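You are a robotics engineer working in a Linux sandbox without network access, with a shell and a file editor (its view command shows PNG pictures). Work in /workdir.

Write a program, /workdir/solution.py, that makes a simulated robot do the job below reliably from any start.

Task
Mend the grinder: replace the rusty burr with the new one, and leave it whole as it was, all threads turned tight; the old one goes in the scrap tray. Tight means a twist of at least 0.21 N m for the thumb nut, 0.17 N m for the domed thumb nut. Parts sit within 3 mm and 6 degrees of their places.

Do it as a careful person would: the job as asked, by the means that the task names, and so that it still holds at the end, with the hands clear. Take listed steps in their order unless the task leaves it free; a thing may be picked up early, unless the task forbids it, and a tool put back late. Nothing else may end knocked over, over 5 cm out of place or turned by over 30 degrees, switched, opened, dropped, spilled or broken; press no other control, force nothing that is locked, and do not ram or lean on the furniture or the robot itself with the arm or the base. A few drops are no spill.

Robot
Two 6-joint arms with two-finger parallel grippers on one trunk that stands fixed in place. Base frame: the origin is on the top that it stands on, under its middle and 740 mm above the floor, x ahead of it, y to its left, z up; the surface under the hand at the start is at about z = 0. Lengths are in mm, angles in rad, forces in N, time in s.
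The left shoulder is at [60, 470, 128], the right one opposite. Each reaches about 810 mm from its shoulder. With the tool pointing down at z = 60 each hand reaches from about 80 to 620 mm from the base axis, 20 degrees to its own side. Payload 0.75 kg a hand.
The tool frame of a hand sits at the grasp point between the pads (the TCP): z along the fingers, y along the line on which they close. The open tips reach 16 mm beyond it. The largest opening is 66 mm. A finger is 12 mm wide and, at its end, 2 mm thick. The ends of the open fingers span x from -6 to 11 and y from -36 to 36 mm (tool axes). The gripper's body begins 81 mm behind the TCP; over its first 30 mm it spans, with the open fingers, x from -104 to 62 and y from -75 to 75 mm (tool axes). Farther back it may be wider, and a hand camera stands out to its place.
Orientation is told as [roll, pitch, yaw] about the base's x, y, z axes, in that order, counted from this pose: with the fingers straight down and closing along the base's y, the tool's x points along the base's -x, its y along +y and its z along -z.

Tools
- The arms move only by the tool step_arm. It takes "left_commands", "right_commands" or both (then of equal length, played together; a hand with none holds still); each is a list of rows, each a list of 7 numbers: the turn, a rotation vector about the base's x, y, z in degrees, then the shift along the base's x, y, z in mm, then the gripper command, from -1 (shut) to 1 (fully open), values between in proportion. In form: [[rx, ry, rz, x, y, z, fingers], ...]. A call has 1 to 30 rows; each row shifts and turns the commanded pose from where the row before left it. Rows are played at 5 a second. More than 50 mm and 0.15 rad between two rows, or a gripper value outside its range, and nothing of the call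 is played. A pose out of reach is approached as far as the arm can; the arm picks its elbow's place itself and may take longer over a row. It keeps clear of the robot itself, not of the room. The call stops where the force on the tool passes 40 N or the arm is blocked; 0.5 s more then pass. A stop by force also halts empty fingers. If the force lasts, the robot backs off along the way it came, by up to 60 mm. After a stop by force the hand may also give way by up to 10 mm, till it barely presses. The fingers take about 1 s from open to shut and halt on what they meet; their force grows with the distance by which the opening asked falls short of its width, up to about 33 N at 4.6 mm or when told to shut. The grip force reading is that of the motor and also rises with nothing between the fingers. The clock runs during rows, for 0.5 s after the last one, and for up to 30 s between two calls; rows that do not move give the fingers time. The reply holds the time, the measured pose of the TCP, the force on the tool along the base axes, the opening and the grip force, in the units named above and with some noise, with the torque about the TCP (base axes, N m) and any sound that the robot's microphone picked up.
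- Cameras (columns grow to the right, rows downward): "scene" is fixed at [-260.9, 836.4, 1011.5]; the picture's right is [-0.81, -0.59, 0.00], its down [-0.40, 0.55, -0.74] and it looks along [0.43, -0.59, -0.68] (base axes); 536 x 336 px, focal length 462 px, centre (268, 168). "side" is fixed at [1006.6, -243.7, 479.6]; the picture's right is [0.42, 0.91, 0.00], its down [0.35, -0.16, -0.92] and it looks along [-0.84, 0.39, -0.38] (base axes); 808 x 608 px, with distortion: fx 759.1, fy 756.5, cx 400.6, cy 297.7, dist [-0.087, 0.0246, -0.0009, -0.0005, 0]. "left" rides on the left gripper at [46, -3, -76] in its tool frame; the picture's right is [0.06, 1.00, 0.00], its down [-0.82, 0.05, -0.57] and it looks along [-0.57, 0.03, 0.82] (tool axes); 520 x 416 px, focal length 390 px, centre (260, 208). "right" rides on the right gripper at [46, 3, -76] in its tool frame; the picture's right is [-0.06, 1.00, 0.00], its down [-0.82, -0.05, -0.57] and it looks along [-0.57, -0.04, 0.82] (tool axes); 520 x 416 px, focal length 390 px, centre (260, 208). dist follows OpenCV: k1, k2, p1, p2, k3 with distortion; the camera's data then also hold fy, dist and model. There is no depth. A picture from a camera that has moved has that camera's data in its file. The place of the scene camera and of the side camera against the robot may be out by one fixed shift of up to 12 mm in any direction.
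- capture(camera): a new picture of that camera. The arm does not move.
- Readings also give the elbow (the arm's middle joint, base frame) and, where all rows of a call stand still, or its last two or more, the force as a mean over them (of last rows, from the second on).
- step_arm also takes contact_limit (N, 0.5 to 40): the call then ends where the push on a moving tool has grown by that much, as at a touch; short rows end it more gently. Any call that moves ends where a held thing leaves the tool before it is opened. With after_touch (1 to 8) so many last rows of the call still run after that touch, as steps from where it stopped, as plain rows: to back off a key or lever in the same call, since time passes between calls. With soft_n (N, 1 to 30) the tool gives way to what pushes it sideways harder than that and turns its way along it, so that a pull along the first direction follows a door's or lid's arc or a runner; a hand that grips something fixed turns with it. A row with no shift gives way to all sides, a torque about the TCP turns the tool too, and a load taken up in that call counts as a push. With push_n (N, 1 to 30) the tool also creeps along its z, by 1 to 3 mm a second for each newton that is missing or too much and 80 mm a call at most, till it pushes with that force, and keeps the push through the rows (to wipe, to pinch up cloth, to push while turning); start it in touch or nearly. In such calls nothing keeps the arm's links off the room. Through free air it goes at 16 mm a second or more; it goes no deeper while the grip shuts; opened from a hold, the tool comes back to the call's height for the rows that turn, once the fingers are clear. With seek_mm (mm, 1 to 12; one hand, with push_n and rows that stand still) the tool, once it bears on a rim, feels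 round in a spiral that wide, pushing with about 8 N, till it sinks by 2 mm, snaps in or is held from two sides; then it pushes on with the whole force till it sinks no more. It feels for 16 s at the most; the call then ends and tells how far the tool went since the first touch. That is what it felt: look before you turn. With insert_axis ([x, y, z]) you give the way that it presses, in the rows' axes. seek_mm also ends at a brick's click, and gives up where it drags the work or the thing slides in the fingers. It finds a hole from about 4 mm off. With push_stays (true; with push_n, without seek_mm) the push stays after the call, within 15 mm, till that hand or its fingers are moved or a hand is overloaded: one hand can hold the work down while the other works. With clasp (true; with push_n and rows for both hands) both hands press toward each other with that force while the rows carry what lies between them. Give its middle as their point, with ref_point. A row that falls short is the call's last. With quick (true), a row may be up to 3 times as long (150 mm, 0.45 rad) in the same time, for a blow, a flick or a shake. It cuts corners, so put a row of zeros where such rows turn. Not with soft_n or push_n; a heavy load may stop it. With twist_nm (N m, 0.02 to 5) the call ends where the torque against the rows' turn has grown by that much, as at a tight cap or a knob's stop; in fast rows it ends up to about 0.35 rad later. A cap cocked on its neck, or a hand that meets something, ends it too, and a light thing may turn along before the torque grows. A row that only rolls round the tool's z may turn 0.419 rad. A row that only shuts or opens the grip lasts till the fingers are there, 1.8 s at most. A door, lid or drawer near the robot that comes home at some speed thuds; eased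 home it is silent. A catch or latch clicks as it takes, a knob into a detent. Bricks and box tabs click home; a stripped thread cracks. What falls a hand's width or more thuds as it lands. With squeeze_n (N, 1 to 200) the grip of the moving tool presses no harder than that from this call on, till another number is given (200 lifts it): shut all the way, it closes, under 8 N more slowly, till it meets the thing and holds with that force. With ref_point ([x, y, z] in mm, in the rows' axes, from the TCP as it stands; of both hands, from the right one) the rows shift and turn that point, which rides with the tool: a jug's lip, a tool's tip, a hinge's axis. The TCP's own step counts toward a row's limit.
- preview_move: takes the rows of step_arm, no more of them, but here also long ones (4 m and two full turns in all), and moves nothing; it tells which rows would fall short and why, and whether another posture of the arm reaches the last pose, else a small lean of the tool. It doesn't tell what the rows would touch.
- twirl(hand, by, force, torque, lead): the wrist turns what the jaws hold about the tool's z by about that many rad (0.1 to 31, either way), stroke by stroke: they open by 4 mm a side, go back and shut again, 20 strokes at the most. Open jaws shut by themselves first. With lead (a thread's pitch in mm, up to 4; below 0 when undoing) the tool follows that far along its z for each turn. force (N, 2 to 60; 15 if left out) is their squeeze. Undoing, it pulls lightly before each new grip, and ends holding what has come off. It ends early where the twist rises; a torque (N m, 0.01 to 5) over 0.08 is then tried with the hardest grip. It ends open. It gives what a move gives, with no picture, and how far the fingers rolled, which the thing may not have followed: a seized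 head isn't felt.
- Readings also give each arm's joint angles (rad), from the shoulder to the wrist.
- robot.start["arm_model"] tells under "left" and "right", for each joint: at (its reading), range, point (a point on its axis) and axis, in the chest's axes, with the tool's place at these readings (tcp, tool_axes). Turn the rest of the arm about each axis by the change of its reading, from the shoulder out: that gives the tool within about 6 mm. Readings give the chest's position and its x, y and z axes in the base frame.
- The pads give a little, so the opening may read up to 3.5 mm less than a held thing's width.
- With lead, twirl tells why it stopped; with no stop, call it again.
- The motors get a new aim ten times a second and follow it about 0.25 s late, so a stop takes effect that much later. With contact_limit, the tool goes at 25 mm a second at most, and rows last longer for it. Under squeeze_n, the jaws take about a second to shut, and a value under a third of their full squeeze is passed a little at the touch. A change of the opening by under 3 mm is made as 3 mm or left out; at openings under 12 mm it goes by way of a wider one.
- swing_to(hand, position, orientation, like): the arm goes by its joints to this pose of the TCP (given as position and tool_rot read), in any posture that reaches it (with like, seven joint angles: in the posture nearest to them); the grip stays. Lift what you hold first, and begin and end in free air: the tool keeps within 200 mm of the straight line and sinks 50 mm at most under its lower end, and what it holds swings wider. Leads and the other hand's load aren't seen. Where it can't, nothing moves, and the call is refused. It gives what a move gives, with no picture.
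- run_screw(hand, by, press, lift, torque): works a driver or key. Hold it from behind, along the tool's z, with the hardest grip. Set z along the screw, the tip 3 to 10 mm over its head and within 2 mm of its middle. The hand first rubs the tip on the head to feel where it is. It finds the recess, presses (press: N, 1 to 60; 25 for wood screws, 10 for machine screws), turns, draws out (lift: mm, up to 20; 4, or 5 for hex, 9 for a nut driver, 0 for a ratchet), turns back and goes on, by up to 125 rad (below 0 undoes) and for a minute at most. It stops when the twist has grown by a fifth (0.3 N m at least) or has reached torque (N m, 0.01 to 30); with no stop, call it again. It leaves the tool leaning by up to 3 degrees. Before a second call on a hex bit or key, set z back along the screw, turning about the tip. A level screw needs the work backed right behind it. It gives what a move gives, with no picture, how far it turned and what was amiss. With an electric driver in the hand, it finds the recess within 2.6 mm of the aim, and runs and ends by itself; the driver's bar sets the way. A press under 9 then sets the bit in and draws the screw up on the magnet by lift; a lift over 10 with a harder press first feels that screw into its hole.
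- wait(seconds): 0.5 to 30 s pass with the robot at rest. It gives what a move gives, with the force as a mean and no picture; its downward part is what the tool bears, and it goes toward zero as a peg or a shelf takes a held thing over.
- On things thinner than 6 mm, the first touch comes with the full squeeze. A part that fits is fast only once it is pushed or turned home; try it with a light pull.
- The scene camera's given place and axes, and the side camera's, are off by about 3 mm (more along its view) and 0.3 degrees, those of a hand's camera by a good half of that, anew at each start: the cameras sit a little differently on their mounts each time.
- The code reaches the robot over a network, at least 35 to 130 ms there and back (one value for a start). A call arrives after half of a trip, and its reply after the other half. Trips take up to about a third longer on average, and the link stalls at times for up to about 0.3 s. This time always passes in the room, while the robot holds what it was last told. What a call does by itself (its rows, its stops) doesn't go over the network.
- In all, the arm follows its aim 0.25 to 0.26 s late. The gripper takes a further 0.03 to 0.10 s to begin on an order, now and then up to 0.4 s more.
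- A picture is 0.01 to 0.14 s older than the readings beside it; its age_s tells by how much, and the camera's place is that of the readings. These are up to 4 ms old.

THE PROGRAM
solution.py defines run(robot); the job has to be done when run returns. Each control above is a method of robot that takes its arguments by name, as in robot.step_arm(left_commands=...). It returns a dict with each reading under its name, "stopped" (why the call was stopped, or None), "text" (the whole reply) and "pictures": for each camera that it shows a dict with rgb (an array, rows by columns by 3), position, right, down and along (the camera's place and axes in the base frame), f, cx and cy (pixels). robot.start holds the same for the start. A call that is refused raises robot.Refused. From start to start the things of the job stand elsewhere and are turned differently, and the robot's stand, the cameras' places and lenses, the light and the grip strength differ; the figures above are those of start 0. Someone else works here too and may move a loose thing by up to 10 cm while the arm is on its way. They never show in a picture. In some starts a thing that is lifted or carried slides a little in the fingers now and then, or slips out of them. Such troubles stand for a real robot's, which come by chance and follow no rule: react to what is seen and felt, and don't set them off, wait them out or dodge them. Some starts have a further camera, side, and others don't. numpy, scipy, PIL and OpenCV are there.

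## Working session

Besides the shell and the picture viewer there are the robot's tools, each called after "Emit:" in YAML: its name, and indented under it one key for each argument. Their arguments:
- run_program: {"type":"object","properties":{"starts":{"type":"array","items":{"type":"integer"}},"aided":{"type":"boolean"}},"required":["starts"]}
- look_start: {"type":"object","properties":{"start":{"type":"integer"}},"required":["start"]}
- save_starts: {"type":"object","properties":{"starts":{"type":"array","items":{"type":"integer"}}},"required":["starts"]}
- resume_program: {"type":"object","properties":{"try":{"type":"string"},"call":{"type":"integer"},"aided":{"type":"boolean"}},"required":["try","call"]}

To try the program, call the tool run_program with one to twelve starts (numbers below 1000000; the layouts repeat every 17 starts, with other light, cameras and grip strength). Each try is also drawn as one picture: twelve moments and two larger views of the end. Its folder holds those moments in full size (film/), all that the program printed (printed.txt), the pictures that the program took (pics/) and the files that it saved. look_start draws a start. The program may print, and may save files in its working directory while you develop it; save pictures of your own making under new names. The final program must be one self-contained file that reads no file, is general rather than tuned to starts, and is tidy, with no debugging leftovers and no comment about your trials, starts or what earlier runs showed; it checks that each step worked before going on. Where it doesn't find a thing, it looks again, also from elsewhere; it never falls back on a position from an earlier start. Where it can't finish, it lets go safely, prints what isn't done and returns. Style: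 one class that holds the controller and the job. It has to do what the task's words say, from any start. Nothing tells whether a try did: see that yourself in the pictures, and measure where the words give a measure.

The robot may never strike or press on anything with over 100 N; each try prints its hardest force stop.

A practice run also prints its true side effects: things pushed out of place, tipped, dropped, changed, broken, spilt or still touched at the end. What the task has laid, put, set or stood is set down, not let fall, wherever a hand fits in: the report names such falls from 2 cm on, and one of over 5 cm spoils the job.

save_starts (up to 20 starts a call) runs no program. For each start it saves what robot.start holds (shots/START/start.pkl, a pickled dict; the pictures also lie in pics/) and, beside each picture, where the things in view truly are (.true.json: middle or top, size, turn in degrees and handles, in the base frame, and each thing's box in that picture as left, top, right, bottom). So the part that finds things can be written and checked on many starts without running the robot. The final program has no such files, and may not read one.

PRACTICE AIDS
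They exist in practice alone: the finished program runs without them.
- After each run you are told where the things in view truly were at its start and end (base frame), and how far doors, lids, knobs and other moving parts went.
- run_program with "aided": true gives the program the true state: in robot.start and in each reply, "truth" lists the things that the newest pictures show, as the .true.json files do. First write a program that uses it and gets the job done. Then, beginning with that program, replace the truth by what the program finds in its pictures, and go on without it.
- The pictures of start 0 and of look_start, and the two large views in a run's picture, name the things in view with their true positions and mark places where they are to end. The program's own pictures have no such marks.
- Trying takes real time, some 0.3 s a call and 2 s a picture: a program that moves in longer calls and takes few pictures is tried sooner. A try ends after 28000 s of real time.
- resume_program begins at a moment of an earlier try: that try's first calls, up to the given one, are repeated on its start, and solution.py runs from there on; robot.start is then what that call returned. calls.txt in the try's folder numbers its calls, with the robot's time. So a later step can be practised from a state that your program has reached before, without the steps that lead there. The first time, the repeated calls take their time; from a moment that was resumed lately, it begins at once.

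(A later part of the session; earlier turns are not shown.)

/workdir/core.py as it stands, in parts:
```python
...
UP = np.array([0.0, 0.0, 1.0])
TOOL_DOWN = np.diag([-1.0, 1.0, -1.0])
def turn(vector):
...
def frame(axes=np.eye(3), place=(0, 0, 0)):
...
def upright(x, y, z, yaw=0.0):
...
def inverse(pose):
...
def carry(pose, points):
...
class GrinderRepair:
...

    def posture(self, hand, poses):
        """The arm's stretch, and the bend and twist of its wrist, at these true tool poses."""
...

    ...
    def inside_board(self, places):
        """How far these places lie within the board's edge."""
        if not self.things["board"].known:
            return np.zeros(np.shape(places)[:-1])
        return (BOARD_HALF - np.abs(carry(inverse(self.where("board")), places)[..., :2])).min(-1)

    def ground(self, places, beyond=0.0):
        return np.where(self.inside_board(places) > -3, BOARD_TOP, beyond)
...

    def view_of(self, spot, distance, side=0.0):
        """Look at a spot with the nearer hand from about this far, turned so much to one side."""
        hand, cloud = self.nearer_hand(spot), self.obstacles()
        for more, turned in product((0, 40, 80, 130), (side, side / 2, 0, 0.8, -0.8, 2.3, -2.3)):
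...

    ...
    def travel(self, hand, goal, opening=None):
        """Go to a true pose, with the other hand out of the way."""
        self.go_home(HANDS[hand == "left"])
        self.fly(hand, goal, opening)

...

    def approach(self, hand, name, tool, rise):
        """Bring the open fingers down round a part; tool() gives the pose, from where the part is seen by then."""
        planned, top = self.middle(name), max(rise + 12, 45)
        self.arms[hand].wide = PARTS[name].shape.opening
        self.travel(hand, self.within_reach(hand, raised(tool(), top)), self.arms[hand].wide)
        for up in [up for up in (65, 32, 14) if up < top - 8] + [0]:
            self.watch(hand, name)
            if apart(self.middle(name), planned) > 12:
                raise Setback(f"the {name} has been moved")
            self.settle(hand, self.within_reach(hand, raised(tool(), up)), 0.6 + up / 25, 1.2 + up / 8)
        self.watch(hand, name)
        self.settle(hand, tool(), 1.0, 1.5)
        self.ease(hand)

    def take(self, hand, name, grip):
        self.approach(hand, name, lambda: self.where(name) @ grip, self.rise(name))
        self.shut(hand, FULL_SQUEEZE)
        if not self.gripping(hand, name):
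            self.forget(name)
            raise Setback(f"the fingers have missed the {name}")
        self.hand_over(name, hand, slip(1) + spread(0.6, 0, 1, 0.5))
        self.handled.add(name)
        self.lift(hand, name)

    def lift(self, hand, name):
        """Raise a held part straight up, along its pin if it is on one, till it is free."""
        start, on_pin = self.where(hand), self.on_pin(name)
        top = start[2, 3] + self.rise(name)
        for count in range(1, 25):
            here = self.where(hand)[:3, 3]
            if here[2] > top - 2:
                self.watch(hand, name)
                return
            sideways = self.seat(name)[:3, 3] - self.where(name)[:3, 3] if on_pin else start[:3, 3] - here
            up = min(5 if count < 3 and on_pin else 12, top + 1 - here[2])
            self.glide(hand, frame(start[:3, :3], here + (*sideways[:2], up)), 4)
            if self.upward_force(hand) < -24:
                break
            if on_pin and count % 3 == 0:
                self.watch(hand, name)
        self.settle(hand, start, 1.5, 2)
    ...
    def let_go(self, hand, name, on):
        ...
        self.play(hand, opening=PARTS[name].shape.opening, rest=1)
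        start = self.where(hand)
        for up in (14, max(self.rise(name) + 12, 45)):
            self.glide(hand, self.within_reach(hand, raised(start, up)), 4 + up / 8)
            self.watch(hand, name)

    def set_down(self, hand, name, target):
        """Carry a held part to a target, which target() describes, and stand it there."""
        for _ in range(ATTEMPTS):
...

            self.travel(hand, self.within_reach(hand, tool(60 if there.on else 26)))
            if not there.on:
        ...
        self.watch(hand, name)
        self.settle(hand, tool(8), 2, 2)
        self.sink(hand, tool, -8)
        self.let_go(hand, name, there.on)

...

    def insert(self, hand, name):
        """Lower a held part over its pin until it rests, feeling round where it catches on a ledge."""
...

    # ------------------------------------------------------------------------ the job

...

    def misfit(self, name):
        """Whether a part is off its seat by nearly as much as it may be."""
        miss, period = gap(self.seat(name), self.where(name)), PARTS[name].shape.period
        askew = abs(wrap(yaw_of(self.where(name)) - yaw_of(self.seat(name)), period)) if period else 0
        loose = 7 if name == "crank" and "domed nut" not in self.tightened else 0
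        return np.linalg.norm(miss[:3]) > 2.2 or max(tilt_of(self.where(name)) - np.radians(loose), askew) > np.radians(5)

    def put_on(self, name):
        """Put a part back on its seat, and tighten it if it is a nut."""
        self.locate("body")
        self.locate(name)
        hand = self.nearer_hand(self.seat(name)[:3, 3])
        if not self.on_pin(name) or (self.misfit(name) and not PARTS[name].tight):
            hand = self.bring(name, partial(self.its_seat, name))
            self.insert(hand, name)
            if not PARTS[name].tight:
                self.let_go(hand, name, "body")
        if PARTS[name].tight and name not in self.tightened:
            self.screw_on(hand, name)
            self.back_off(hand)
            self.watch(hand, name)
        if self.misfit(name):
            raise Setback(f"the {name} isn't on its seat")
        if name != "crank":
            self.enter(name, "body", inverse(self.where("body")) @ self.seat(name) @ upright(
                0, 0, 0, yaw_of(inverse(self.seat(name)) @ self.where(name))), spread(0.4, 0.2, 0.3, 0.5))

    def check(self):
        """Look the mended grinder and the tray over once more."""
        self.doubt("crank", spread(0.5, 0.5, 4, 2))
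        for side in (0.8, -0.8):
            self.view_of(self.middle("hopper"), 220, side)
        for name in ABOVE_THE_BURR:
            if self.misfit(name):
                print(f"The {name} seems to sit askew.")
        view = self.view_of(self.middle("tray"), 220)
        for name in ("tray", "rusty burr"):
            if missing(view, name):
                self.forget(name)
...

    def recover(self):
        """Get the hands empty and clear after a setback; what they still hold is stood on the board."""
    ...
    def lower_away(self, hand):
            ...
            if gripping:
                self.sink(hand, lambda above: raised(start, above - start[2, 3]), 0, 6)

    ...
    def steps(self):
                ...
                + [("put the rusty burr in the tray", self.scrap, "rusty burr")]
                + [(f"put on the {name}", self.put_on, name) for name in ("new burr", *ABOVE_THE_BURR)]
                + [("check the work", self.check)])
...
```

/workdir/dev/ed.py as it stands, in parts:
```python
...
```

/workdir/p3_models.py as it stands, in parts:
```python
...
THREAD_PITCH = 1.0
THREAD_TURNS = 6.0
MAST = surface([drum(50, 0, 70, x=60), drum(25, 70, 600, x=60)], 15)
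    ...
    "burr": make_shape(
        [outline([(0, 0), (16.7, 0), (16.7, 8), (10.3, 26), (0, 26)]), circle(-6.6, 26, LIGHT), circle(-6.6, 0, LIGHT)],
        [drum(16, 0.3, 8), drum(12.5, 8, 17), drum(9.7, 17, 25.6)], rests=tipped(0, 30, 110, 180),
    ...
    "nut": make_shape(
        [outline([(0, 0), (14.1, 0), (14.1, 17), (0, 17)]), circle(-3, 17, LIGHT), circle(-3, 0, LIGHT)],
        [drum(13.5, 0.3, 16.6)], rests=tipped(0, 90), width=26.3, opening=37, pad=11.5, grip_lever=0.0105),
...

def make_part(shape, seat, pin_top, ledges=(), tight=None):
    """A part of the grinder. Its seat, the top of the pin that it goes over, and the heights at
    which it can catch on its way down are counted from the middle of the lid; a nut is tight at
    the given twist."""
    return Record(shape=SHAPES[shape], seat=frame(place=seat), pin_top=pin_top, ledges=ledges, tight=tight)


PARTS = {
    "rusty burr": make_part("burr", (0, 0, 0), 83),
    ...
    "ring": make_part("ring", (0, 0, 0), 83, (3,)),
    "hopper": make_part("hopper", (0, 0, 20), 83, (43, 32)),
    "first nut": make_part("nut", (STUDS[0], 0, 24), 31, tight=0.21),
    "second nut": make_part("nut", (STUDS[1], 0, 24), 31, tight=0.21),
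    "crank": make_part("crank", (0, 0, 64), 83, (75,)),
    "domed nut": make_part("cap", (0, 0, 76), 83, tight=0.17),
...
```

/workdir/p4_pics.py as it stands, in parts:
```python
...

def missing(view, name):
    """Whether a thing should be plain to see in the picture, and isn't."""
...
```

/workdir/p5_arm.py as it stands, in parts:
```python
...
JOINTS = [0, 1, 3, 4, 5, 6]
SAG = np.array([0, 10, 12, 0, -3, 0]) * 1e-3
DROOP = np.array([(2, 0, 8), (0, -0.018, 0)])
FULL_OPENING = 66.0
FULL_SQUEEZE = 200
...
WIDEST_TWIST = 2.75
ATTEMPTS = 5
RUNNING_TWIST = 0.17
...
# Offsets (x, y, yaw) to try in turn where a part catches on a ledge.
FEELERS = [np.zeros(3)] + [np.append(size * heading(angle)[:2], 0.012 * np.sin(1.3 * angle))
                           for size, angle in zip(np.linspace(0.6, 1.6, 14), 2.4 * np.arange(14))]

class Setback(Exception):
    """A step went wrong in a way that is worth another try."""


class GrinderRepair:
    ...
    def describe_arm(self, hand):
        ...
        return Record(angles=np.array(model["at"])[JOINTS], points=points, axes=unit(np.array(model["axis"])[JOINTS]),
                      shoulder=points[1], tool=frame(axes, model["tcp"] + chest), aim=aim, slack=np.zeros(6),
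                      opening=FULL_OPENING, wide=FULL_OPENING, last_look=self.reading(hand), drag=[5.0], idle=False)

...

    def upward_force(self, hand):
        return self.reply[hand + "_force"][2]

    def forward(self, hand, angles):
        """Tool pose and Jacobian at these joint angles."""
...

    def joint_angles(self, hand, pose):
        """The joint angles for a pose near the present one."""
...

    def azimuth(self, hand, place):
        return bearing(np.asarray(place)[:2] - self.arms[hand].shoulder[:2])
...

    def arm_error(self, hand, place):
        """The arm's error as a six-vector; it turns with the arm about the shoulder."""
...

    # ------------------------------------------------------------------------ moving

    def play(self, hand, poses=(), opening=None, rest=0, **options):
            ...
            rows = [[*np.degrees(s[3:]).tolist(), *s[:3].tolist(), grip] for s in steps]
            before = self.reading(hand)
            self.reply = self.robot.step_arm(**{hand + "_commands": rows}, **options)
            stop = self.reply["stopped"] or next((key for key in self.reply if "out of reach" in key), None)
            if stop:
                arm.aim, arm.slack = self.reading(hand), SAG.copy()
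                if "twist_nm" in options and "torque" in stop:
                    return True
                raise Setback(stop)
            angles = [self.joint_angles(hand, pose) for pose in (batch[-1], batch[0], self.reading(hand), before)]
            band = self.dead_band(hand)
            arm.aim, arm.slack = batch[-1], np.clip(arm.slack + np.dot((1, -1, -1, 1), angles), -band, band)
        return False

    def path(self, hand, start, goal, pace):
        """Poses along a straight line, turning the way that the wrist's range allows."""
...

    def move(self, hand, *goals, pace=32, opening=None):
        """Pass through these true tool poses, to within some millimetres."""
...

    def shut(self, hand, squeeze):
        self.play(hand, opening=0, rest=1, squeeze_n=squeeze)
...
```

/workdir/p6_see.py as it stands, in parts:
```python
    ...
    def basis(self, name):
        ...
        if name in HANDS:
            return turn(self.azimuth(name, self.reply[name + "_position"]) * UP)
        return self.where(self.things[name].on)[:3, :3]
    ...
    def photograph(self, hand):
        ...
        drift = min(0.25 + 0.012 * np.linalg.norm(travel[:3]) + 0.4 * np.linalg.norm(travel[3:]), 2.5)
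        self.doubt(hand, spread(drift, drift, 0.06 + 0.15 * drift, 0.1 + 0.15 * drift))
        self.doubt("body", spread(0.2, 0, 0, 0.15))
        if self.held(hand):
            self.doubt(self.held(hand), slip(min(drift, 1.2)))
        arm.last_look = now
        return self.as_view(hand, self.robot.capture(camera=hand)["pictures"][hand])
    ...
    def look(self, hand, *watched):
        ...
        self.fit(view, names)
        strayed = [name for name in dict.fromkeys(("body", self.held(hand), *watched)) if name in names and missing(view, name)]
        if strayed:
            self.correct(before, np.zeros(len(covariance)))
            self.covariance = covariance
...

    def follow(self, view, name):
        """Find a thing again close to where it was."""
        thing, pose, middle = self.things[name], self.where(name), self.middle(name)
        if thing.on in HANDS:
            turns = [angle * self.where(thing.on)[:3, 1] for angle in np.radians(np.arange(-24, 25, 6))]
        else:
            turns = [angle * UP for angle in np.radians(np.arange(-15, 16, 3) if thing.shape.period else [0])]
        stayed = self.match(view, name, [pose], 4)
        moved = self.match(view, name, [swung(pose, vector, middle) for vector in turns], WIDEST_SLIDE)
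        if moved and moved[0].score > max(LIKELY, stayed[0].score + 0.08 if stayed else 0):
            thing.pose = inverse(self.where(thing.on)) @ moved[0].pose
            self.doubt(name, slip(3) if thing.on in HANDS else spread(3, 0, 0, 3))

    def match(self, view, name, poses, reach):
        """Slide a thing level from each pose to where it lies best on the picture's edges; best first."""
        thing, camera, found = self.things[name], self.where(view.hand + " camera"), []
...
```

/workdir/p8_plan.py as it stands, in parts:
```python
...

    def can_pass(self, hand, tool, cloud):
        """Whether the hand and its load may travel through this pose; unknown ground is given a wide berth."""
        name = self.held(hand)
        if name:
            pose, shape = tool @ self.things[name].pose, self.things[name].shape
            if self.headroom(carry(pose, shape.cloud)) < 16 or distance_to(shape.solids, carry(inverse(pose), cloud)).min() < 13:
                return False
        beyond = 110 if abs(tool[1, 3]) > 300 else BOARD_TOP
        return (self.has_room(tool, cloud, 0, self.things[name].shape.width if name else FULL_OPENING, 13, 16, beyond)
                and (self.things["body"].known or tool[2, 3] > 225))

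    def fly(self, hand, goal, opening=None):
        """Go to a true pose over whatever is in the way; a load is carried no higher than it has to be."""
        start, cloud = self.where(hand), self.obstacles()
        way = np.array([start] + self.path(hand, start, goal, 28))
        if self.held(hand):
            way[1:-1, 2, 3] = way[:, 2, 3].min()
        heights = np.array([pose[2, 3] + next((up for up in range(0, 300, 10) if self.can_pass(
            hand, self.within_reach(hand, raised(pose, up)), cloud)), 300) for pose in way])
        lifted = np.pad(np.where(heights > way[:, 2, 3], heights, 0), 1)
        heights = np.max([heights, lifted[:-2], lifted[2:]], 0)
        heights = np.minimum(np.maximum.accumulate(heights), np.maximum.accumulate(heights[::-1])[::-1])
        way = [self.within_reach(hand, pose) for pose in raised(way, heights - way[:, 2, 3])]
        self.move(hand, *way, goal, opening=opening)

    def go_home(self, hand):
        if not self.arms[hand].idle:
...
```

```bash
cd /workdir && cut -c1-125 runs/007_start7/printed.txt | grep -vE "^ turned" | grep -B32 "in 6 2.01" | cut -c1-125; grep -l -i "dome" runs/00[5689]*/solution.py | head -3; grep -n "Tz\|T0\.[2-9]" runs/006_start5/printed.txt | head -14 | cut -c1-140
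```

```text
[([344.0, 168.0, 128.0], 175.0, 0)]
[([344.0, 167.0, 128.0], 21.0, 0)]
[([344.0, 167.0, 128.0], -142.0, 0)]
[([344.0, 167.0, 128.0], 38.0, 0)]
[([344.0, 167.0, 128.0], -131.0, 0)]
[([344.0, 167.0, 128.0], 81.0, 0)]
[([344.0, 167.0, 128.0], -97.0, 0)]
[([344.0, 167.0, 128.0], 83.0, 0)]
[([344.0, 167.0, 128.0], -75.0, 0)]
  #8 t=247 l  tcp [340.3 171.  142.1] err [-3.3  6.4  0.4] [1.3 1.9 1.1] body:165/0.61 board:64/0.99 hopper:81/0.76 first nut
 shut t=249 tcp [342.3 168.8 143.1] F [-1.  0. -0.] Tz 0.000 w 26.0 gf 5.8 roll -1.503
 lifted 32 t=251 tcp [340.9 169.7 164.2] F [-4.  4. -7.] Tz 0.000 w 25.8 gf 5.9 roll -1.499
  #9 t=253 l  tcp [341.2 169.7 164.7] err [-3.3  6.5  0.5] [1.5 1.9 1.2] body:150/0.56 board:57/0.98 hopper:36/0.49 first nut
[([343.0, 169.0, 151.0], 28.0, 0)]
  #10 t=263 l  tcp [343.4 168.4 153.1] err [-3.6  6.9  0.9] [1.3 1.7 1.1] body:152/0.59 board:24/0.74 hopper:32/0.51 first nu
[([345.0, 167.0, 138.0], 131.0, 2)]
 lifted -3 t=264 tcp [344.2 167.5 152.1] F [-2.  2.  1.] Tz 0.000 w 25.5 gf 16.3 roll 0.295
 lifted -3 t=266 tcp [344.7 167.1 149.2] F [ 1. -1.  4.] Tz 0.000 w 25.5 gf 15.8 roll 0.295
 lifted -3 t=266 tcp [344.8 166.8 146.6] F [ 0. -1.  5.] Tz -0.010 w 25.5 gf 16.9 roll 0.295
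 lifted -3 t=267 tcp [345.8 166.1 144. ] F [-0.  1.  7.] Tz 0.010 w 25.5 gf 15.7 roll 0.295
 lifted -3 t=268 tcp [346.2 166.  143.6] F [ 5. -4. 16.] Tz 0.000 w 25.3 gf 15.8 roll 0.295
[([347.0, 165.0, 129.0], 130.0, 0)]
 in 0 0.29 t=270 tcp [342.9 168.3 140.7] F [-10.   9.   0.] Tz 0.030 w 25.3 gf 16.2 roll -1.496
[([344.0, 167.0, 128.0], 26.0, 0)]
 in 1 0.57 t=279 tcp [344.3 169.5 146.2] F [-5.  8. -5.] Tz 0.040 w 25.3 gf 16.4 roll -1.504
[([344.0, 167.0, 128.0], -64.0, 0)]
 in 2 0.86 t=287 tcp [344.7 170.  144.9] F [-6.  9. -2.] Tz 0.080 w 25.7 gf 16.1 roll -1.491
 in 3 1.15 t=291 tcp [343.7 168.9 142.2] F [-5.  5. -9.] Tz 0.060 w 25.5 gf 15.7 roll -1.501
[([344.0, 167.0, 128.0], 116.0, 0)]
 in 4 1.43 t=299 tcp [344.9 170.3 143.5] F [-2.  4. -3.] Tz 0.040 w 25.5 gf 16.0 roll -1.491
 in 5 1.72 t=304 tcp [343.7 169.6 140.9] F [-6.  8. -8.] Tz 0.050 w 25.3 gf 16.4 roll -1.497
[([344.0, 167.0, 127.0], -65.0, 0)]
 in 6 2.01 t=312 tcp [344.7 170.2 142.5] F [-5.  5. -3.] Tz 0.080 w 25.3 gf 16.3 roll -1.508
runs/005_start13/solution.py
runs/006_start5/solution.py
runs/009_start11/solution.py
7: shut t=55 tcp [339.   92.1 186.1] F [ 0.  1. -0.] Tz -0.020 w 24.3 gf 23.3
8:   brk t=56 tcp [339.1  92.  186.1] F [-4.  6. -0.] Tz -0.160 w 24.3 gf 22.1
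9:   brk t=58 tcp [339.1  92.  186.2] F [-4.  6.  1.] Tz -0.140 w 24.3 gf 22.4
10:   brk t=59 tcp [339.1  91.9 186.2] F [-4.  5.  1.] Tz -0.220 w 24.0 gf 21.9
11:   brk t=60 tcp [339.1  91.9 186.2] F [-4.  6.  0.] Tz -0.170 w 24.0 gf 21.6
12:   brk t=61 tcp [339.1  91.9 186.2] F [-4.  5.  1.] Tz -0.190 w 24.0 gf 21.3
13: turned 0 t=69 tcp [340.1  93.8 186.7] F [1. 1. 3.] Tz -0.090 w 24.0 gf 21.4
14:   pull t=70 tcp [339.2  93.6 187.6] F [ -9.  15. -23.] Tz -0.020 w 24.0 gf 21.6
16: shut t=85 tcp [341.1  92.1 184.6] F [ 4. -7.  3.] Tz 0.020 w 24.3 gf 22.7
17: turned 1 t=93 tcp [339.1  90.7 185.3] F [-7.  9. -6.] Tz -0.080 w 24.3 gf 22.8
18:   pull t=95 tcp [339.5  91.8 190.2] F [ -8.  12. -23.] Tz -0.040 w 24.3 gf 22.5
22: lifted t=97 tcp [340.8  91.1 211.8] F [ 2. -2.  1.] Tz 0.020 w 0.0 gf 23.1
28:   down t=106 tcp [250.2 400.1  30.5] F [ 2. -2.  6.] Tz 0.020 w 0.0 gf 22.6
29:   down t=108 tcp [250.2 400.2  29. ] F [-2.  0. 21.] Tz 0.030 w 0.0 gf 22.2
```

```bash
cd /workdir && mkdir -p old/v2 && cp p[0-9]_*.py old/v2/ && python3 - <<'P'
import sys; sys.path.insert(0,'dev')
from ed import *
f='p5_arm.py'
sub(f,'''SAG = np.array([0, 10, 12, 0, -3, 0]) * 1e-3
DROOP = np.array([(2, 0, 8), (0, -0.018, 0)])
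''','''# How far the tool hangs from its aim, as a shift and a turn, for an arm that points along x.
SAG = np.array([(-3.0, 0, -13), (0, 0.02, 0)])
# A swing of the joints' aims that dies away, in dead bands: it leaves no joint held off by its friction.
TREMOR = (1.5, 1.5, -1.1, -1.1, 0.7, 0.7, 0)
TREMOR_SENSE = np.array([1, -1, 1, -1, -1, 0])
''')
sub(f,'ATTEMPTS = 5','ATTEMPTS = 6')
sub(f,'''aim=aim, slack=np.zeros(6),
                      opening=FULL_OPENING, wide=FULL_OPENING, last_look=self.reading(hand), drag=[5.0], idle=False)''','''aim=aim, sag=SAG.copy(),
                      opening=FULL_OPENING, wide=FULL_OPENING, last_look=self.reading(hand), idle=False)''')
sub(f,'''    def upward_force(self, hand):
        return self.reply[hand + "_force"][2]

''','')
between(f,'    def joint_angles(','    def azimuth(','''    def jacobian_after(self, hand, way):
        """The Jacobian at the end of a way that begins near the present pose."""
        angles = np.array(self.reply[hand + "_joint angles"])[JOINTS]
        weights = np.repeat([1, HAND_LENGTH], 3)
        for pose in [*way, way[-1], way[-1]]:
            now, jacobian = self.forward(hand, angles)
            scaled = jacobian * weights[:, None]
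            angles = angles + np.linalg.solve(scaled.T @ scaled + 400 * np.eye(6), scaled.T @ (gap(now, pose) * weights))
        return jacobian

''')
between(f,'    def arm_error(','    # ------------------------------------------------------------------------ moving','''    def arm_axes(self, hand, place):
        """The axes that turn with the arm about its shoulder; its error and its sag are counted in them."""
        return turn(self.azimuth(hand, place) * UP)

    def arm_error(self, hand, place):
        """How far the tool truly is from its reading, as a six-vector."""
        return (gap(frame(), self.things[hand].pose).reshape(2, 3) @ self.arm_axes(hand, place).T).ravel()

    def aim_for(self, hand, pose):
        """The aim at which the tool comes to rest at this true pose."""
        reading = nudged(pose, -self.arm_error(hand, pose[:3, 3]))
        return nudged(reading, -(self.arms[hand].sag @ self.arm_axes(hand, pose[:3, 3]).T).ravel())

    def tremor(self, hand, way):
        """The aims that shake the joints loose at the end of a way; the shoulder's friction grows with its load."""
        reach = apart(way[-1][:3, 3], self.arms[hand].shoulder)
        dead_band = np.array([3, 5 + 0.031 * reach, 8, 3, 4.5, 4]) * 1e-3
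        step = self.jacobian_after(hand, raised(way, SAG[0, 2])) @ (dead_band * TREMOR_SENSE)
        step *= min(1, 18 / np.linalg.norm(step[:3]))
        return [nudged(way[-1], size * step) for size in TREMOR]

''')
between(f,'            before = self.reading(hand)\n','    def path(','''            self.reply = self.robot.step_arm(**{hand + "_commands": rows}, **options)
            stop = self.reply["stopped"] or next((key for key in self.reply if "out of reach" in key), None)
            if stop:
                arm.aim = self.reading(hand)
                if "twist_nm" in options and "torque" in stop:
                    return True
                raise Setback(stop)
            arm.aim = batch[-1]
        return False

''')
between(f,'    def move(','    def shut(','''    def glide(self, hand, *goals, pace=8, opening=None):
        """Pass through these true tool poses and come to rest at the last; returns how far the tool stays above it."""
        way = [self.arms[hand].aim]
        for goal in goals:
            way += self.path(hand, way[-1], self.aim_for(hand, goal), pace)
        self.play(hand, way[1:] + self.tremor(hand, way), opening)
        return gap(goals[-1], self.where(hand))[2]

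    def move(self, hand, *goals, pace=8, opening=None):
        """Glide through free air, and learn from where the tool ends how the arm sags there."""
        far = max(np.linalg.norm(gap(self.where(hand), goal)[:3]) for goal in goals) > 50
        self.glide(hand, *goals, pace=pace, opening=opening)
        miss = gap(goals[-1], self.where(hand)).reshape(2, 3)
        if not far and miss[0, 2] > 7 and self.reply[hand + "_force"][2] > 8:
            raise Setback("the hand has met something")
        self.arms[hand].sag += (1 if far else 0.6) * miss @ self.arm_axes(hand, goals[-1][:3, 3])

    def is_at(self, hand, goal, level, height):
        miss = gap(self.where(hand), goal)
        return np.hypot(*miss[:2]) < level and abs(miss[2]) < height and np.hypot(*miss[3:5]) < 0.01 + 0.01 * level

    def settle(self, hand, goal, level=0.7, height=1.2):
        """Bring the tool to a true pose close by, to within so much sideways and in height."""
        for _ in range(3):
            if not self.is_at(hand, goal, level, height):
                self.move(hand, goal)

    def ease(self, hand, opening=None):
        """Stay where the tool is and stop pressing; then open the fingers, if asked to."""
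        self.play(hand, self.path(hand, self.arms[hand].aim, self.aim_for(hand, self.where(hand)), 20))
        if opening:
            self.play(hand, opening=opening, rest=1)

''')
f='p6_see.py'
sub(f,'''            return turn(self.azimuth(name, self.reply[name + "_position"]) * UP)''','''            return self.arm_axes(name, self.reply[name + "_position"])''')
P
grep -n "robot.start\[.pictures\|spread(4, 3" p5_arm.py; python3 - <<'P'
import pickle,glob,numpy as np
for d in sorted(glob.glob('/workdir/runs/01[01]_*')):
    g=[]
    for f in glob.glob(d+'/s/[0-9]*.pkl')[:120]:
        r=pickle.load(open(f,'rb'))['before']['reply']
        g+= [(r[h+'_gripper_force']) for h in('left','right')]
    if g: print(d[-12:],round(max(g),1),end='; ')
P
```

```text
41:            picture = robot.start["pictures"][hand]
47:            self.enter(hand, None, frame(), spread(4, 3, 2.5, 1.5))
s/010_start0 0.2; s/010_start1 0.2; /010_start10 0.2; /010_start11 0.2; /010_start13 0.2; /010_start14 0.2; /010_start15 0.2; s/010_start2 0.2; s/010_start4 0.2; s/010_start5 0.2; s/010_start6 0.2; s/010_start9 0.2; s/011_start0 32.9; s/011_start1 0.7; /011_start11 34.3; /011_start13 33.6; s/011_start2 32.8; s/011_start5 33.6; 
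```

```bash
cd /workdir && python3 - <<'P'
import sys; sys.path.insert(0,'dev')
from ed import *
f='p4_pics.py'
between(f,'def missing(',None,'''def missing(view, name, least=0.4):
    """Whether a thing should be plain to see in the picture, and isn't."""
    return len(view.hits.get(name, ())) >= (80 if name == "body" else 30) and support(view, name) < least


def slip(pose, size):
    """Covariance of a held thing that may have slid along the fingers or swung about the pads, by about so much."""
    lever = np.eye(6)
    lever[:3, 3:] = np.cross(np.eye(3), pose[:3, 3] - PAD * UP).T
    return lever @ np.diag((size * np.r_[0.25, 0.1, 0.8, np.radians([0.3, 1.5, 0.3])]) ** 2) @ lever.T


''')
f='p6_see.py'
sub(f,'''        self.doubt(hand, spread(drift, drift, 0.06 + 0.15 * drift, 0.1 + 0.15 * drift))
        self.doubt("body", spread(0.2, 0, 0, 0.15))
        if self.held(hand):
            self.doubt(self.held(hand), slip(min(drift, 1.2)))
''','''        self.doubt(hand, spread(drift, drift, 0.06 + 0.15 * drift, 0.1 + 0.3 * drift))
        for name in self.known():
            if self.things[name].on is None:
                self.doubt(name, spread(0.2, 0, 0, 0.04 if name == "board" else 0.15))
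            elif self.things[name].on == hand:
                self.doubt(name, slip(self.things[name].pose, min(drift, 1.2)))
''')
sub(f,'''        strayed = [name for name in dict.fromkeys(("body", self.held(hand), *watched)) if name in names and missing(view, name)]
''','''        strayed = [name for name in dict.fromkeys(("body", self.held(hand), *watched))
                   if name in names and missing(view, name, 0.7 if name == self.held(hand) else 0.5)]
''')
between(f,'    def follow(','    def match(','''    def follow(self, view, name):
        """Find a thing again close to where it was."""
        thing, pose, tool = self.things[name], self.where(name), self.where(view.hand)
        if thing.on in HANDS:
            poses = [swung(frame(place=slid * tool[:3, 2]) @ pose, angle * tool[:3, 1], carry(tool, PAD * UP))
                     for slid, angle in product((-4, 0, 4, 8), np.radians(np.arange(-42, 43, 6)))]
        else:
            poses = [swung(pose, angle * UP, self.middle(name))
                     for angle in np.radians(np.arange(-15, 16, 3) if thing.shape.period else [0])]
        stayed, moved = self.match(view, name, [pose], 4), self.match(view, name, poses, 10 if thing.on in HANDS else WIDEST_SLIDE)
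        if moved and moved[0].score > max(LIKELY, stayed[0].score + 0.08 if stayed else 0):
            thing.pose = inverse(self.where(thing.on)) @ moved[0].pose
            self.doubt(name, slip(thing.pose, 2) + spread(1) if thing.on in HANDS else spread(3, 0, 0, 3))

''')
f='p3_models.py'
sub(f,'(16.7, 0), (16.7, 8), (10.3, 26)','(16.9, 0), (16.9, 8), (10.45, 26)')
sub(f,'(14.1, 0), (14.1, 17)','(13.8, 0), (13.8, 17)')
f='p5_arm.py'
sub(f,'spread(4, 3, 2.5, 1.5)','spread(3.5, 2.5, 2.5, 2.2)')
between(f,'FEELERS = ','\n\nclass Setback','''FEELERS = [np.zeros(3)] + [np.append(size * heading(2.4 * i)[:2], np.radians((1, -1, 0, 2, -2, 3, -3)[i % 7]))
                           for i, size in enumerate(np.linspace(0.6, 1.7, 14))]
''')
f='p8_plan.py'
between(f,'    def can_pass(','    def go_home(','''    def can_pass(self, hand, tool, cloud):
        """Whether the hand and its load may travel through this pose; unknown ground is given a wide berth."""
        name = self.held(hand)
        if name:
            pose, shape = tool @ self.things[name].pose, self.things[name].shape
            if min(self.headroom(carry(pose, shape.cloud)), distance_to(shape.solids, carry(inverse(pose), cloud)).min()) < 24:
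                return False
        beyond = 110 if abs(tool[1, 3]) > 300 else BOARD_TOP
        return (self.has_room(tool, cloud, 0, self.things[name].shape.width if name else FULL_OPENING, 16, 20, beyond)
                and (self.things["body"].known or tool[2, 3] > 225))

    def fly(self, hand, goal, opening=None):
        """Go to a true pose: up as far as the things on the way ask, across, and down."""
        start, cloud, floor = self.where(hand), self.obstacles(), 0
        way = np.array([start] + self.path(hand, start, goal, 25))
        for pose in way:
            height = max(floor, pose[2, 3])
            while height < 400 and not self.can_pass(hand, self.within_reach(hand, raised(pose, height - pose[2, 3])), cloud):
                floor = height = height + 8
        way = [self.within_reach(hand, pose) for pose in raised(way, np.maximum(floor - way[:, 2, 3], 0))]
        # The tool trails its aim, so the aim waits at each corner.
        rise, descent = (2 * (floor > pose[2, 3]) for pose in (start, goal))
        self.move(hand, *way[:1] * rise, *way, *way[-1:] * descent, goal, pace=30, opening=opening)

''')
P
grep -n "crank\|'body'\|self.glide\|self.move\|upward_force\|self.ease\|slip(" p7_find.py p8_plan.py | cut -c1-140; python3 - <<'P'
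import re,glob,collections,numpy as np
S=collections.defaultdict(list)
for f in glob.glob('/workdir/runs/011_*/log.txt'):
    held=None
    for l in open(f):
        m=re.search(r'> lift\((\w+), ([a-z ]+)\)',l)
        if m: held=m.group(2).replace(' ','_')
        if re.search(r'> let_go|SETBACK',l): held=None
        if held and '#' in l:
            m=re.search(r' %s:(\d+)/([\d.]+)'%held,l)
            if m: S[held].append((int(m.group(1)),float(m.group(2))))
for k,v in S.items(): v=np.array(v); print(k,len(v),np.percentile(v[:,0],[10,50]),np.percentile(v[:,1],[5,25,50,90]))
P
```

```text
p7_find.py:52:            half = np.pi if self.things["crank"].on == "body" else np.pi / 2
p8_plan.py:41:        self.move(hand, *way[:1] * rise, *way, *way[-1:] * descent, goal, pace=30, opening=opening)
p8_plan.py:62:        spins = np.arange(4) * np.pi / 2 if name == "crank" else np.arange(24) * np.pi / 12 + bearing(pose[2])
crank 15 [129.4 139. ] [0.752 0.785 0.83  0.88 ]
hopper 125 [311.4 376. ] [0.59 0.76 0.88 0.92]
ring 115 [210. 218.] [0.524 0.55  0.58  0.95 ]
rusty_burr 19 [160.2 172. ] [0.776 0.83  0.86  0.91 ]
new_burr 123 [152. 163.] [0.68 0.74 0.77 0.82]
first_nut 10 [101. 105.] [0.27   0.5525 0.755  0.784 ]
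```

```bash
cd /workdir && python3 - <<'P'
import sys; sys.path.insert(0,'dev')
from ed import *
f='p9_job.py'
between(f,'    def approach(','    def set_down(','''    def approach(self, hand, name, tool, rise):
        """Bring the open fingers down round a part; tool() gives the pose, from where the part is seen by then."""
        planned, top = self.middle(name), max(rise + 12, 45)
        self.arms[hand].wide = PARTS[name].shape.opening
        self.travel(hand, self.within_reach(hand, raised(tool(), top)), self.arms[hand].wide)
        for up in [up for up in (60, 30, 14, 0) if up < top - 8]:
            self.watch(hand, name)
            if apart(self.middle(name), planned) > 12:
                raise Setback(f"the {name} has been moved")
            self.move(hand, self.within_reach(hand, raised(tool(), up)))
        self.watch(hand, name)
        self.settle(hand, tool(), 1.0, 1.5)

    def grip(self, hand, name, squeeze=FULL_SQUEEZE):
        self.shut(hand, squeeze)
        self.handled.add(name)
        if not self.gripping(hand, name):
            self.forget(name)
            raise Setback(f"the fingers have missed the {name}")

    def hold(self, hand, name, pose):
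        """From now on a part moves with the hand, at this pose in the tool's frame."""
        self.enter(name, hand, pose, slip(pose, 1) + spread(0.5, 0.5, 1, 0.5))

    def take(self, hand, name, grip):
        self.approach(hand, name, lambda: self.where(name) @ grip, self.rise(name))
        self.grip(hand, name)
        self.hold(hand, name, inverse(self.where(hand)) @ self.where(name))
        self.lift(hand, name)

    def lift(self, hand, name):
        """Raise a held part straight up, along its pin if it is on one, till it is free."""
        start, on_pin, hitches = self.where(hand), self.on_pin(name), 0
        top = start[2, 3] + self.rise(name)
        for count in range(1, 30):
            here = self.where(hand)[:3, 3]
            if here[2] > top - 3:
                self.watch(hand, name)
                return
            sideways = self.seat(name)[:3, 3] - self.where(name)[:3, 3] if on_pin else start[:3, 3] - here
            up = min(12 if on_pin else 25, top + 2 - here[2])
            self.glide(hand, frame(start[:3, :3], here + (*sideways[:2], up)), pace=5)
            hitch = self.where(hand)[2, 3] - here[2] < 0.3 * up
            hitches += hitch
            if hitches > 4:
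                break
            if on_pin and (hitch or count % 3 == 0):
                self.watch(hand, name)
        self.sink(hand, lambda above: raised(start, above), 0)
        self.let_go(hand, name, "body" if on_pin else None)
        raise Setback(f"the {name} sticks")

    def sink(self, hand, tool, until):
        """Go down to tool(until) in short steps; returns False if something bears the load sooner."""
        above = self.where(hand)[2, 3] - tool(0)[2, 3]
        heights = np.linspace(above, until, int(abs(above - until) / 12) + 2)[1:]
        return all(self.glide(hand, tool(height), pace=5) < 3.5 for height in heights)

    def let_go(self, hand, name, on):
        """Open the fingers round a part that something else bears now, and go up clear of it."""
        self.hand_over(name, on, spread(1.5, 1.5, 3, 2))
        self.bed_down(name)
        self.ease(hand, PARTS[name].shape.opening)
        start = self.where(hand)
        for up in (16, max(self.rise(name) + 12, 45)):
            self.move(hand, self.within_reach(hand, raised(start, up)), pace=4 + up / 8)
            self.watch(hand, name)

''')
sub(f,"tool(60 if there.on else 26)","tool(60 if there.on else 30)")
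sub(f,'''        self.settle(hand, tool(8), 2, 2)
        self.sink(hand, tool, -8)
''','''        self.move(hand, tool(5))
        self.sink(hand, tool, -16)
''')
between(f,'    def insert(','    # ------------------------------------------------------------------------ the job','''    def line_up(self, hand, name, tool):
        """Bring a held part just over its pin; tool(above) gives the pose for a height above its seat."""
        top, planned = self.pin_height(name), self.seat(name)[:3, 3]
        if not self.is_at(hand, tool(top + 10), 5, 12):
            self.travel(hand, self.within_reach(hand, tool(top + 22)))
        for above in (top + 12, top + 4.5, top + 4.5):
            if missing(self.watch(hand, name), "body") or apart(self.seat(name)[:3, 3], planned) > 12:
                self.forget("body")
                raise Setback("the grinder has been moved")
            self.check_grip(hand, name)
            self.move(hand, self.within_reach(hand, tool(above)))

    def check_grip(self, hand, name):
        """A part that has slid or swung far in the fingers has to be taken anew."""
        pose = self.things[name].pose
        slid = np.linalg.norm(carry(pose, PARTS[name].shape.pad * UP) - PAD * UP)
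        if slid > (4.5 if PARTS[name].tight else 8) or tilt_of(self.where(name)) > 0.2:
            raise Setback(f"the {name} has shifted in the fingers")

    def insert(self, hand, name):
        """Lower a held part over its pin until it rests, feeling round where it catches on a ledge."""
        part, above = PARTS[name], self.pin_height(name)
        found = self.placement(hand, name, inverse(self.things[name].pose), self.its_seat(name), self.obstacles(name))
        if not found:
            raise Setback(f"the {name} sits badly in the fingers")
        yaw, ledges = yaw_of(inverse(self.seat(name)) @ found.pose), [above, *part.ledges, 0]
        feelers, offset = iter(FEELERS), np.zeros(3)

        def tool(height):
            return self.seat(name) @ upright(*offset[:2], height, yaw + offset[2]) @ inverse(self.things[name].pose)

        self.line_up(hand, name, tool)
        above += 4.5
        while above > -4:
            ledge = max(ledge for ledge in ledges if ledge < max(above, 2) - 1.5)
            passed = self.sink(hand, tool, ledge - 6.5 if above < ledge + 7 else max(above - 23, ledge + 4.5))
            self.watch(hand, name)
            self.check_grip(hand, name)
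            above = self.above_seat(name)
            if not passed:
                if above < part.seated:
                    return
                offset, above = next(feelers, None), above + 4
                if offset is None:
                    raise Setback(f"the {name} won't go down")
                self.glide(hand, tool(above))

    # ------------------------------------------------------------------------ threads

    def on_axis(self, hand, name, twist):
        """The tool pose for turning a nut, at this twist of the wrist."""
        seat = self.seat(name)[:3, 3]
        pads = seat + (PARTS[name].shape.pad + np.clip(self.above_seat(name), 1, 7)) * UP
        return self.within_reach(hand, upright(*pads, self.azimuth(hand, seat) + twist) @ frame(TOOL_DOWN, PAD * UP))

    def stroke_range(self, hand, name):
        """The least and the greatest twist of the widest stroke that has room round a nut; a leaning hand turns less."""
        shape, cloud, runs = PARTS[name].shape, self.obstacles(name), [[]]
        for twist in np.linspace(-WIDEST_TWIST, WIDEST_TWIST, 64):
            if self.has_room(self.on_axis(hand, name, twist), cloud, shape.width, shape.opening, 2.5):
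                runs[-1].append(twist)
            else:
                runs.append([])
        run = max(runs, key=lambda run: len(run) - 2 * abs(np.mean(run or [0])))
        if len(run) < 6:
            raise Setback(f"there is no room to turn the {name}")
        half = 1.2 if tilt_of(self.on_axis(hand, name, 0)) < np.radians(178) else WIDEST_TWIST
        middle = np.clip(0, min(run[0] + half, np.mean(run)), max(run[-1] - half, np.mean(run)))
        return max(run[0], middle - half), min(run[-1], middle + half)

    def twist(self, hand, name):
        return wrap(yaw_of(self.where(hand)) - self.azimuth(hand, self.seat(name)[:3, 3]))

    def ready_stroke(self, hand, name, twist, look):
        """Open the fingers, roll back to this twist, and return to the nut's axis if the hand has strayed."""
        self.roll(hand, twist - self.twist(hand, name), PARTS[name].shape.opening)
        if look:
            self.watch(hand, name)
        if not self.is_at(hand, self.on_axis(hand, name, twist), 1.3, 2):
            self.settle(hand, self.on_axis(hand, name, twist), 1.0, 1.5)

    def stroke(self, hand, name, by, **options):
        """Turn the gripped nut, which climbs or sinks with that; returns whether a rise in twist ended it."""
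        before = self.twist(hand, name)
        stopped = self.roll(hand, by, **options)
        if stopped:
            self.ease(hand)
        lead = (self.twist(hand, name) - before) / (2 * np.pi) * THREAD_PITCH
        above = self.above_seat(name)
        self.things[name].pose = raised(self.things[name].pose, np.clip(above + lead, 0, THREAD_LENGTH) - above)
        self.doubt(name, spread(z=0.05 + abs(lead) / 3))
        return stopped

    def comes_free(self, hand):
        """Pull lightly on the gripped nut; returns whether it has come up."""
        start = self.where(hand)
        if all(self.glide(hand, self.within_reach(hand, raised(start, up))) > -lag for up, lag in ((5.5, 2.8), (14, 5))):
            return True
        self.play(hand, [self.aim_for(hand, start)])
        return False

    def unscrew(self, name):
        """Turn a nut off its thread and lift it; returns the hand that holds it."""
        hand = self.nearer_hand(self.seat(name)[:3, 3])
        low, high = self.stroke_range(hand, name)
        self.approach(hand, name, partial(self.on_axis, hand, name, low), 25)
        each_turn = int(2 * np.pi / (high - low)) + 1
        for count in range(MOST_TURNS * each_turn):
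            if count:
                self.ready_stroke(hand, name, low, look=count % each_turn == 0 or each_turn < 3)
            self.grip(hand, name, FULL_SQUEEZE if count < 2 else 18)
            self.stroke(hand, name, high - low)
            pose = inverse(self.where(hand)) @ self.where(name)
            if (self.above_seat(name) > 0.6 * THREAD_LENGTH or count >= 4 * each_turn or each_turn < 3) and self.comes_free(hand):
                self.hold(hand, name, pose)
                self.shut(hand, FULL_SQUEEZE)
                self.watch(hand, name)
                return hand
        raise Setback(f"the {name} doesn't come off")

    def catch_thread(self, hand, name):
        """Set a held nut on its stud and turn it, pressing lightly, till a pull no longer lifts it."""
        low, high = self.stroke_range(hand, name)
        top = self.pin_height(name)
        for offset in FEELERS[:6]:
            def tool(height, twist=high):
                seat, grip = self.seat(name)[:3, 3] + (*offset[:2], height), inverse(self.things[name].pose)
                return self.within_reach(hand, upright(*seat, self.azimuth(hand, seat) + twist - yaw_of(grip)) @ grip, seat)

            self.line_up(hand, name, tool)
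            self.sink(hand, tool, top - 7)
            rest = self.above_seat(name)
            self.glide(hand, *[tool(rest - 4.5, twist) for twist in np.linspace(high, low, int((high - low) / 0.38) + 2)])
            if not self.comes_free(hand):
                self.enter(name, "body", raised(PARTS[name].seat, THREAD_LENGTH), spread(0.4, 0.7, 1, 0.2))
                return
        raise Setback(f"the {name} doesn't catch its thread")

    def screw_on(self, hand, name):
        """Run a nut that is on its stud down the thread, and tighten it."""
        low, high = self.stroke_range(hand, name)
        if not self.is_at(hand, self.on_axis(hand, name, self.twist(hand, name)), 5, 8):
            self.approach(hand, name, partial(self.on_axis, hand, name, high), 25)
        each_turn = int(2 * np.pi / (high - low)) + 1
        for count in range(MOST_TURNS * each_turn):
            self.ready_stroke(hand, name, high, look=count % each_turn == 0 or each_turn < 3)
            self.grip(hand, name, RUNNING_TWIST / PARTS[name].shape.grip_lever)
            stopped = self.stroke(hand, name, low - high, step=0.3 if self.above_seat(name) > 2.5 else 0.12, twist_nm=0.14)
            if (stopped or self.above_seat(name) < 0.1) and self.tighten(hand, name, high):
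                return
        raise Setback(f"the {name} doesn't come tight")

    def twist_reaches(self, hand, torque):
        """Whether the torque against screwing down is this high, as a mean over a few readings at rest."""
        readings = [self.reply[hand + "_wrist_torque"][2]]
        while len(readings) < 3 and np.mean(readings) > torque - 0.02:
            self.play(hand, rest=1)
            readings.append(self.reply[hand + "_wrist_torque"][2])
        return np.mean(readings) > torque

    def tighten(self, hand, name, high):
        """Draw a nut up with the hardest grip till the twist is enough; returns False if it still runs freely."""
        for attempt in range(4):
            self.ready_stroke(hand, name, high - 0.15 * attempt, look=True)
            self.grip(hand, name)
            if not self.stroke(hand, name, -0.6, step=0.025, twist_nm=0.14):
                return False
            if self.above_seat(name) > 3.5:
                self.unscrew(name)
                raise Setback(f"the {name} has jammed on its thread")
            for _ in range(16):
                self.roll(hand, -0.012)
                if self.twist_reaches(hand, PARTS[name].tight + TWIST_MARGIN * (1 - attempt / 6)):
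                    self.tightened.add(name)
                    self.ease(hand)
                    return True
        raise Setback(f"the fingers slip on the {name} before it is tight")

''')
between(f,'    def misfit(','    def check(','''    def misfit(self, name):
        """Whether a part is seen to be off its seat; the crank droops till its nut is tight."""
        miss, period = gap(self.seat(name), self.where(name)), PARTS[name].shape.period
        askew = abs(wrap(yaw_of(self.where(name)) - yaw_of(self.seat(name)), period)) if period else 0
        droop = np.radians(7) if name == "crank" and "domed nut" not in self.tightened else 0
        return np.hypot(*miss[:2]) > 2.5 or miss[2] > 3.2 or max(tilt_of(self.where(name)) - droop, askew) > np.radians(6)

    def seat_it(self, name):
        """From now on a part is taken to be on its seat."""
        yaw = yaw_of(inverse(self.seat(name)) @ self.where(name))
        self.enter(name, "body", PARTS[name].seat @ upright(0, 0, 0, yaw), spread(0.4, 0.2, 0.3, 0.5))

    def put_on(self, name):
        """Put a part back on its seat."""
        self.locate("body")
        self.locate(name)
        if not self.on_pin(name) or self.misfit(name):
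            hand = self.bring(name, partial(self.its_seat, name))
            self.insert(hand, name)
            self.let_go(hand, name, "body")
        if self.misfit(name):
            raise Setback(f"the {name} isn't on its seat")
        if name != "crank":
            self.seat_it(name)

    def fasten(self, name):
        """Put a nut back on its stud and turn it tight."""
        self.locate("body")
        self.locate(name)
        hand = self.nearer_hand(self.seat(name)[:3, 3])
        if not self.on_pin(name):
            self.catch_thread(self.bring(name, partial(self.its_seat, name)), name)
        if name not in self.tightened:
            self.screw_on(hand, name)
        self.seat_it(name)
        self.back_off(hand)

''')
between(f,'        start = self.where(hand)\n        self.ease(hand)\n        self.play(hand, opening=self.arms','    def recover(','''        start = self.where(hand)
        self.ease(hand, self.arms[hand].wide)
        if start[2, 3] < 205:
            self.glide(hand, self.within_reach(hand, raised(start, 15)), pace=5)
            self.move(hand, self.within_reach(hand, raised(start, max(205 - start[2, 3], 30))), pace=20)

''')
sub(f,"self.sink(hand, lambda above: raised(start, above - start[2, 3]), 0, 6)","self.sink(hand, lambda above: raised(start, above - start[2, 3]), 0)")
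sub(f,'''[(f"put on the {name}", self.put_on, name) for name in ("new burr", *ABOVE_THE_BURR)]''','''[(f"put on the {name}", self.fasten if PARTS[name].tight else self.put_on, name)
                   for name in ("new burr", *ABOVE_THE_BURR)]''')
sub(f,'''        if not self.things["board"].known:
            self.find_board()
''','''        if not self.things["board"].known:
            for side in (0, 0.7):
                self.view_of(self.middle("hopper"), 240, side, self.other(self.nearer_hand(self.middle("body"))))
            self.find_board()
''')
f='p3_models.py'
sub(f,'THREAD_TURNS = 6.0','THREAD_LENGTH = 6.0\nMOST_TURNS = 10')
between(f,'def make_part(','PARTS = {','''def make_part(shape, seat, pin_top, ledges=(), tight=None):
    """A part of the grinder. Its seat and the top of the pin that it goes over are counted from the
    middle of the lid, the ledges on which it can catch from its seat; a nut is tight at the given twist."""
    return Record(shape=SHAPES[shape], seat=frame(place=seat), pin_top=pin_top, ledges=ledges, tight=tight,
                  seated=min([4, *(0.6 * ledge for ledge in ledges)]))


''')
sub(f,'(0, 0, 20), 83, (43, 32))','(0, 0, 20), 83, (23, 12))')
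sub(f,'(0, 0, 64), 83, (75,))','(0, 0, 64), 83, (11,))')
sub('p7_find.py','''    def view_of(self, spot, distance, side=0.0):
        """Look at a spot with the nearer hand from about this far, turned so much to one side."""
        hand, cloud = self.nearer_hand(spot), self.obstacles()''','''    def view_of(self, spot, distance, side=0.0, hand=None):
        """Look at a spot from about this far, turned so much to one side; with the nearer hand if none is given."""
        hand, cloud = hand or self.nearer_hand(spot), self.obstacles()''')
sub('p5_arm.py','''    def posture(self''','''    @staticmethod
    def other(hand):
        return HANDS[hand == "left"]

    def posture(self''')
sub('p8_plan.py','self.go_home(HANDS[hand == "left"])','self.go_home(self.other(hand))')
P
./build.sh; grep -n "THREAD_TURNS\|upward_force\|slack\|as_read\|dead_band" core.py
```

```text
575:        dead_band = np.array([3, 5 + 0.031 * reach, 8, 3, 4.5, 4]) * 1e-3
576:        step = self.jacobian_after(hand, raised(way, SAG[0, 2])) @ (dead_band * TREMOR_SENSE)
```

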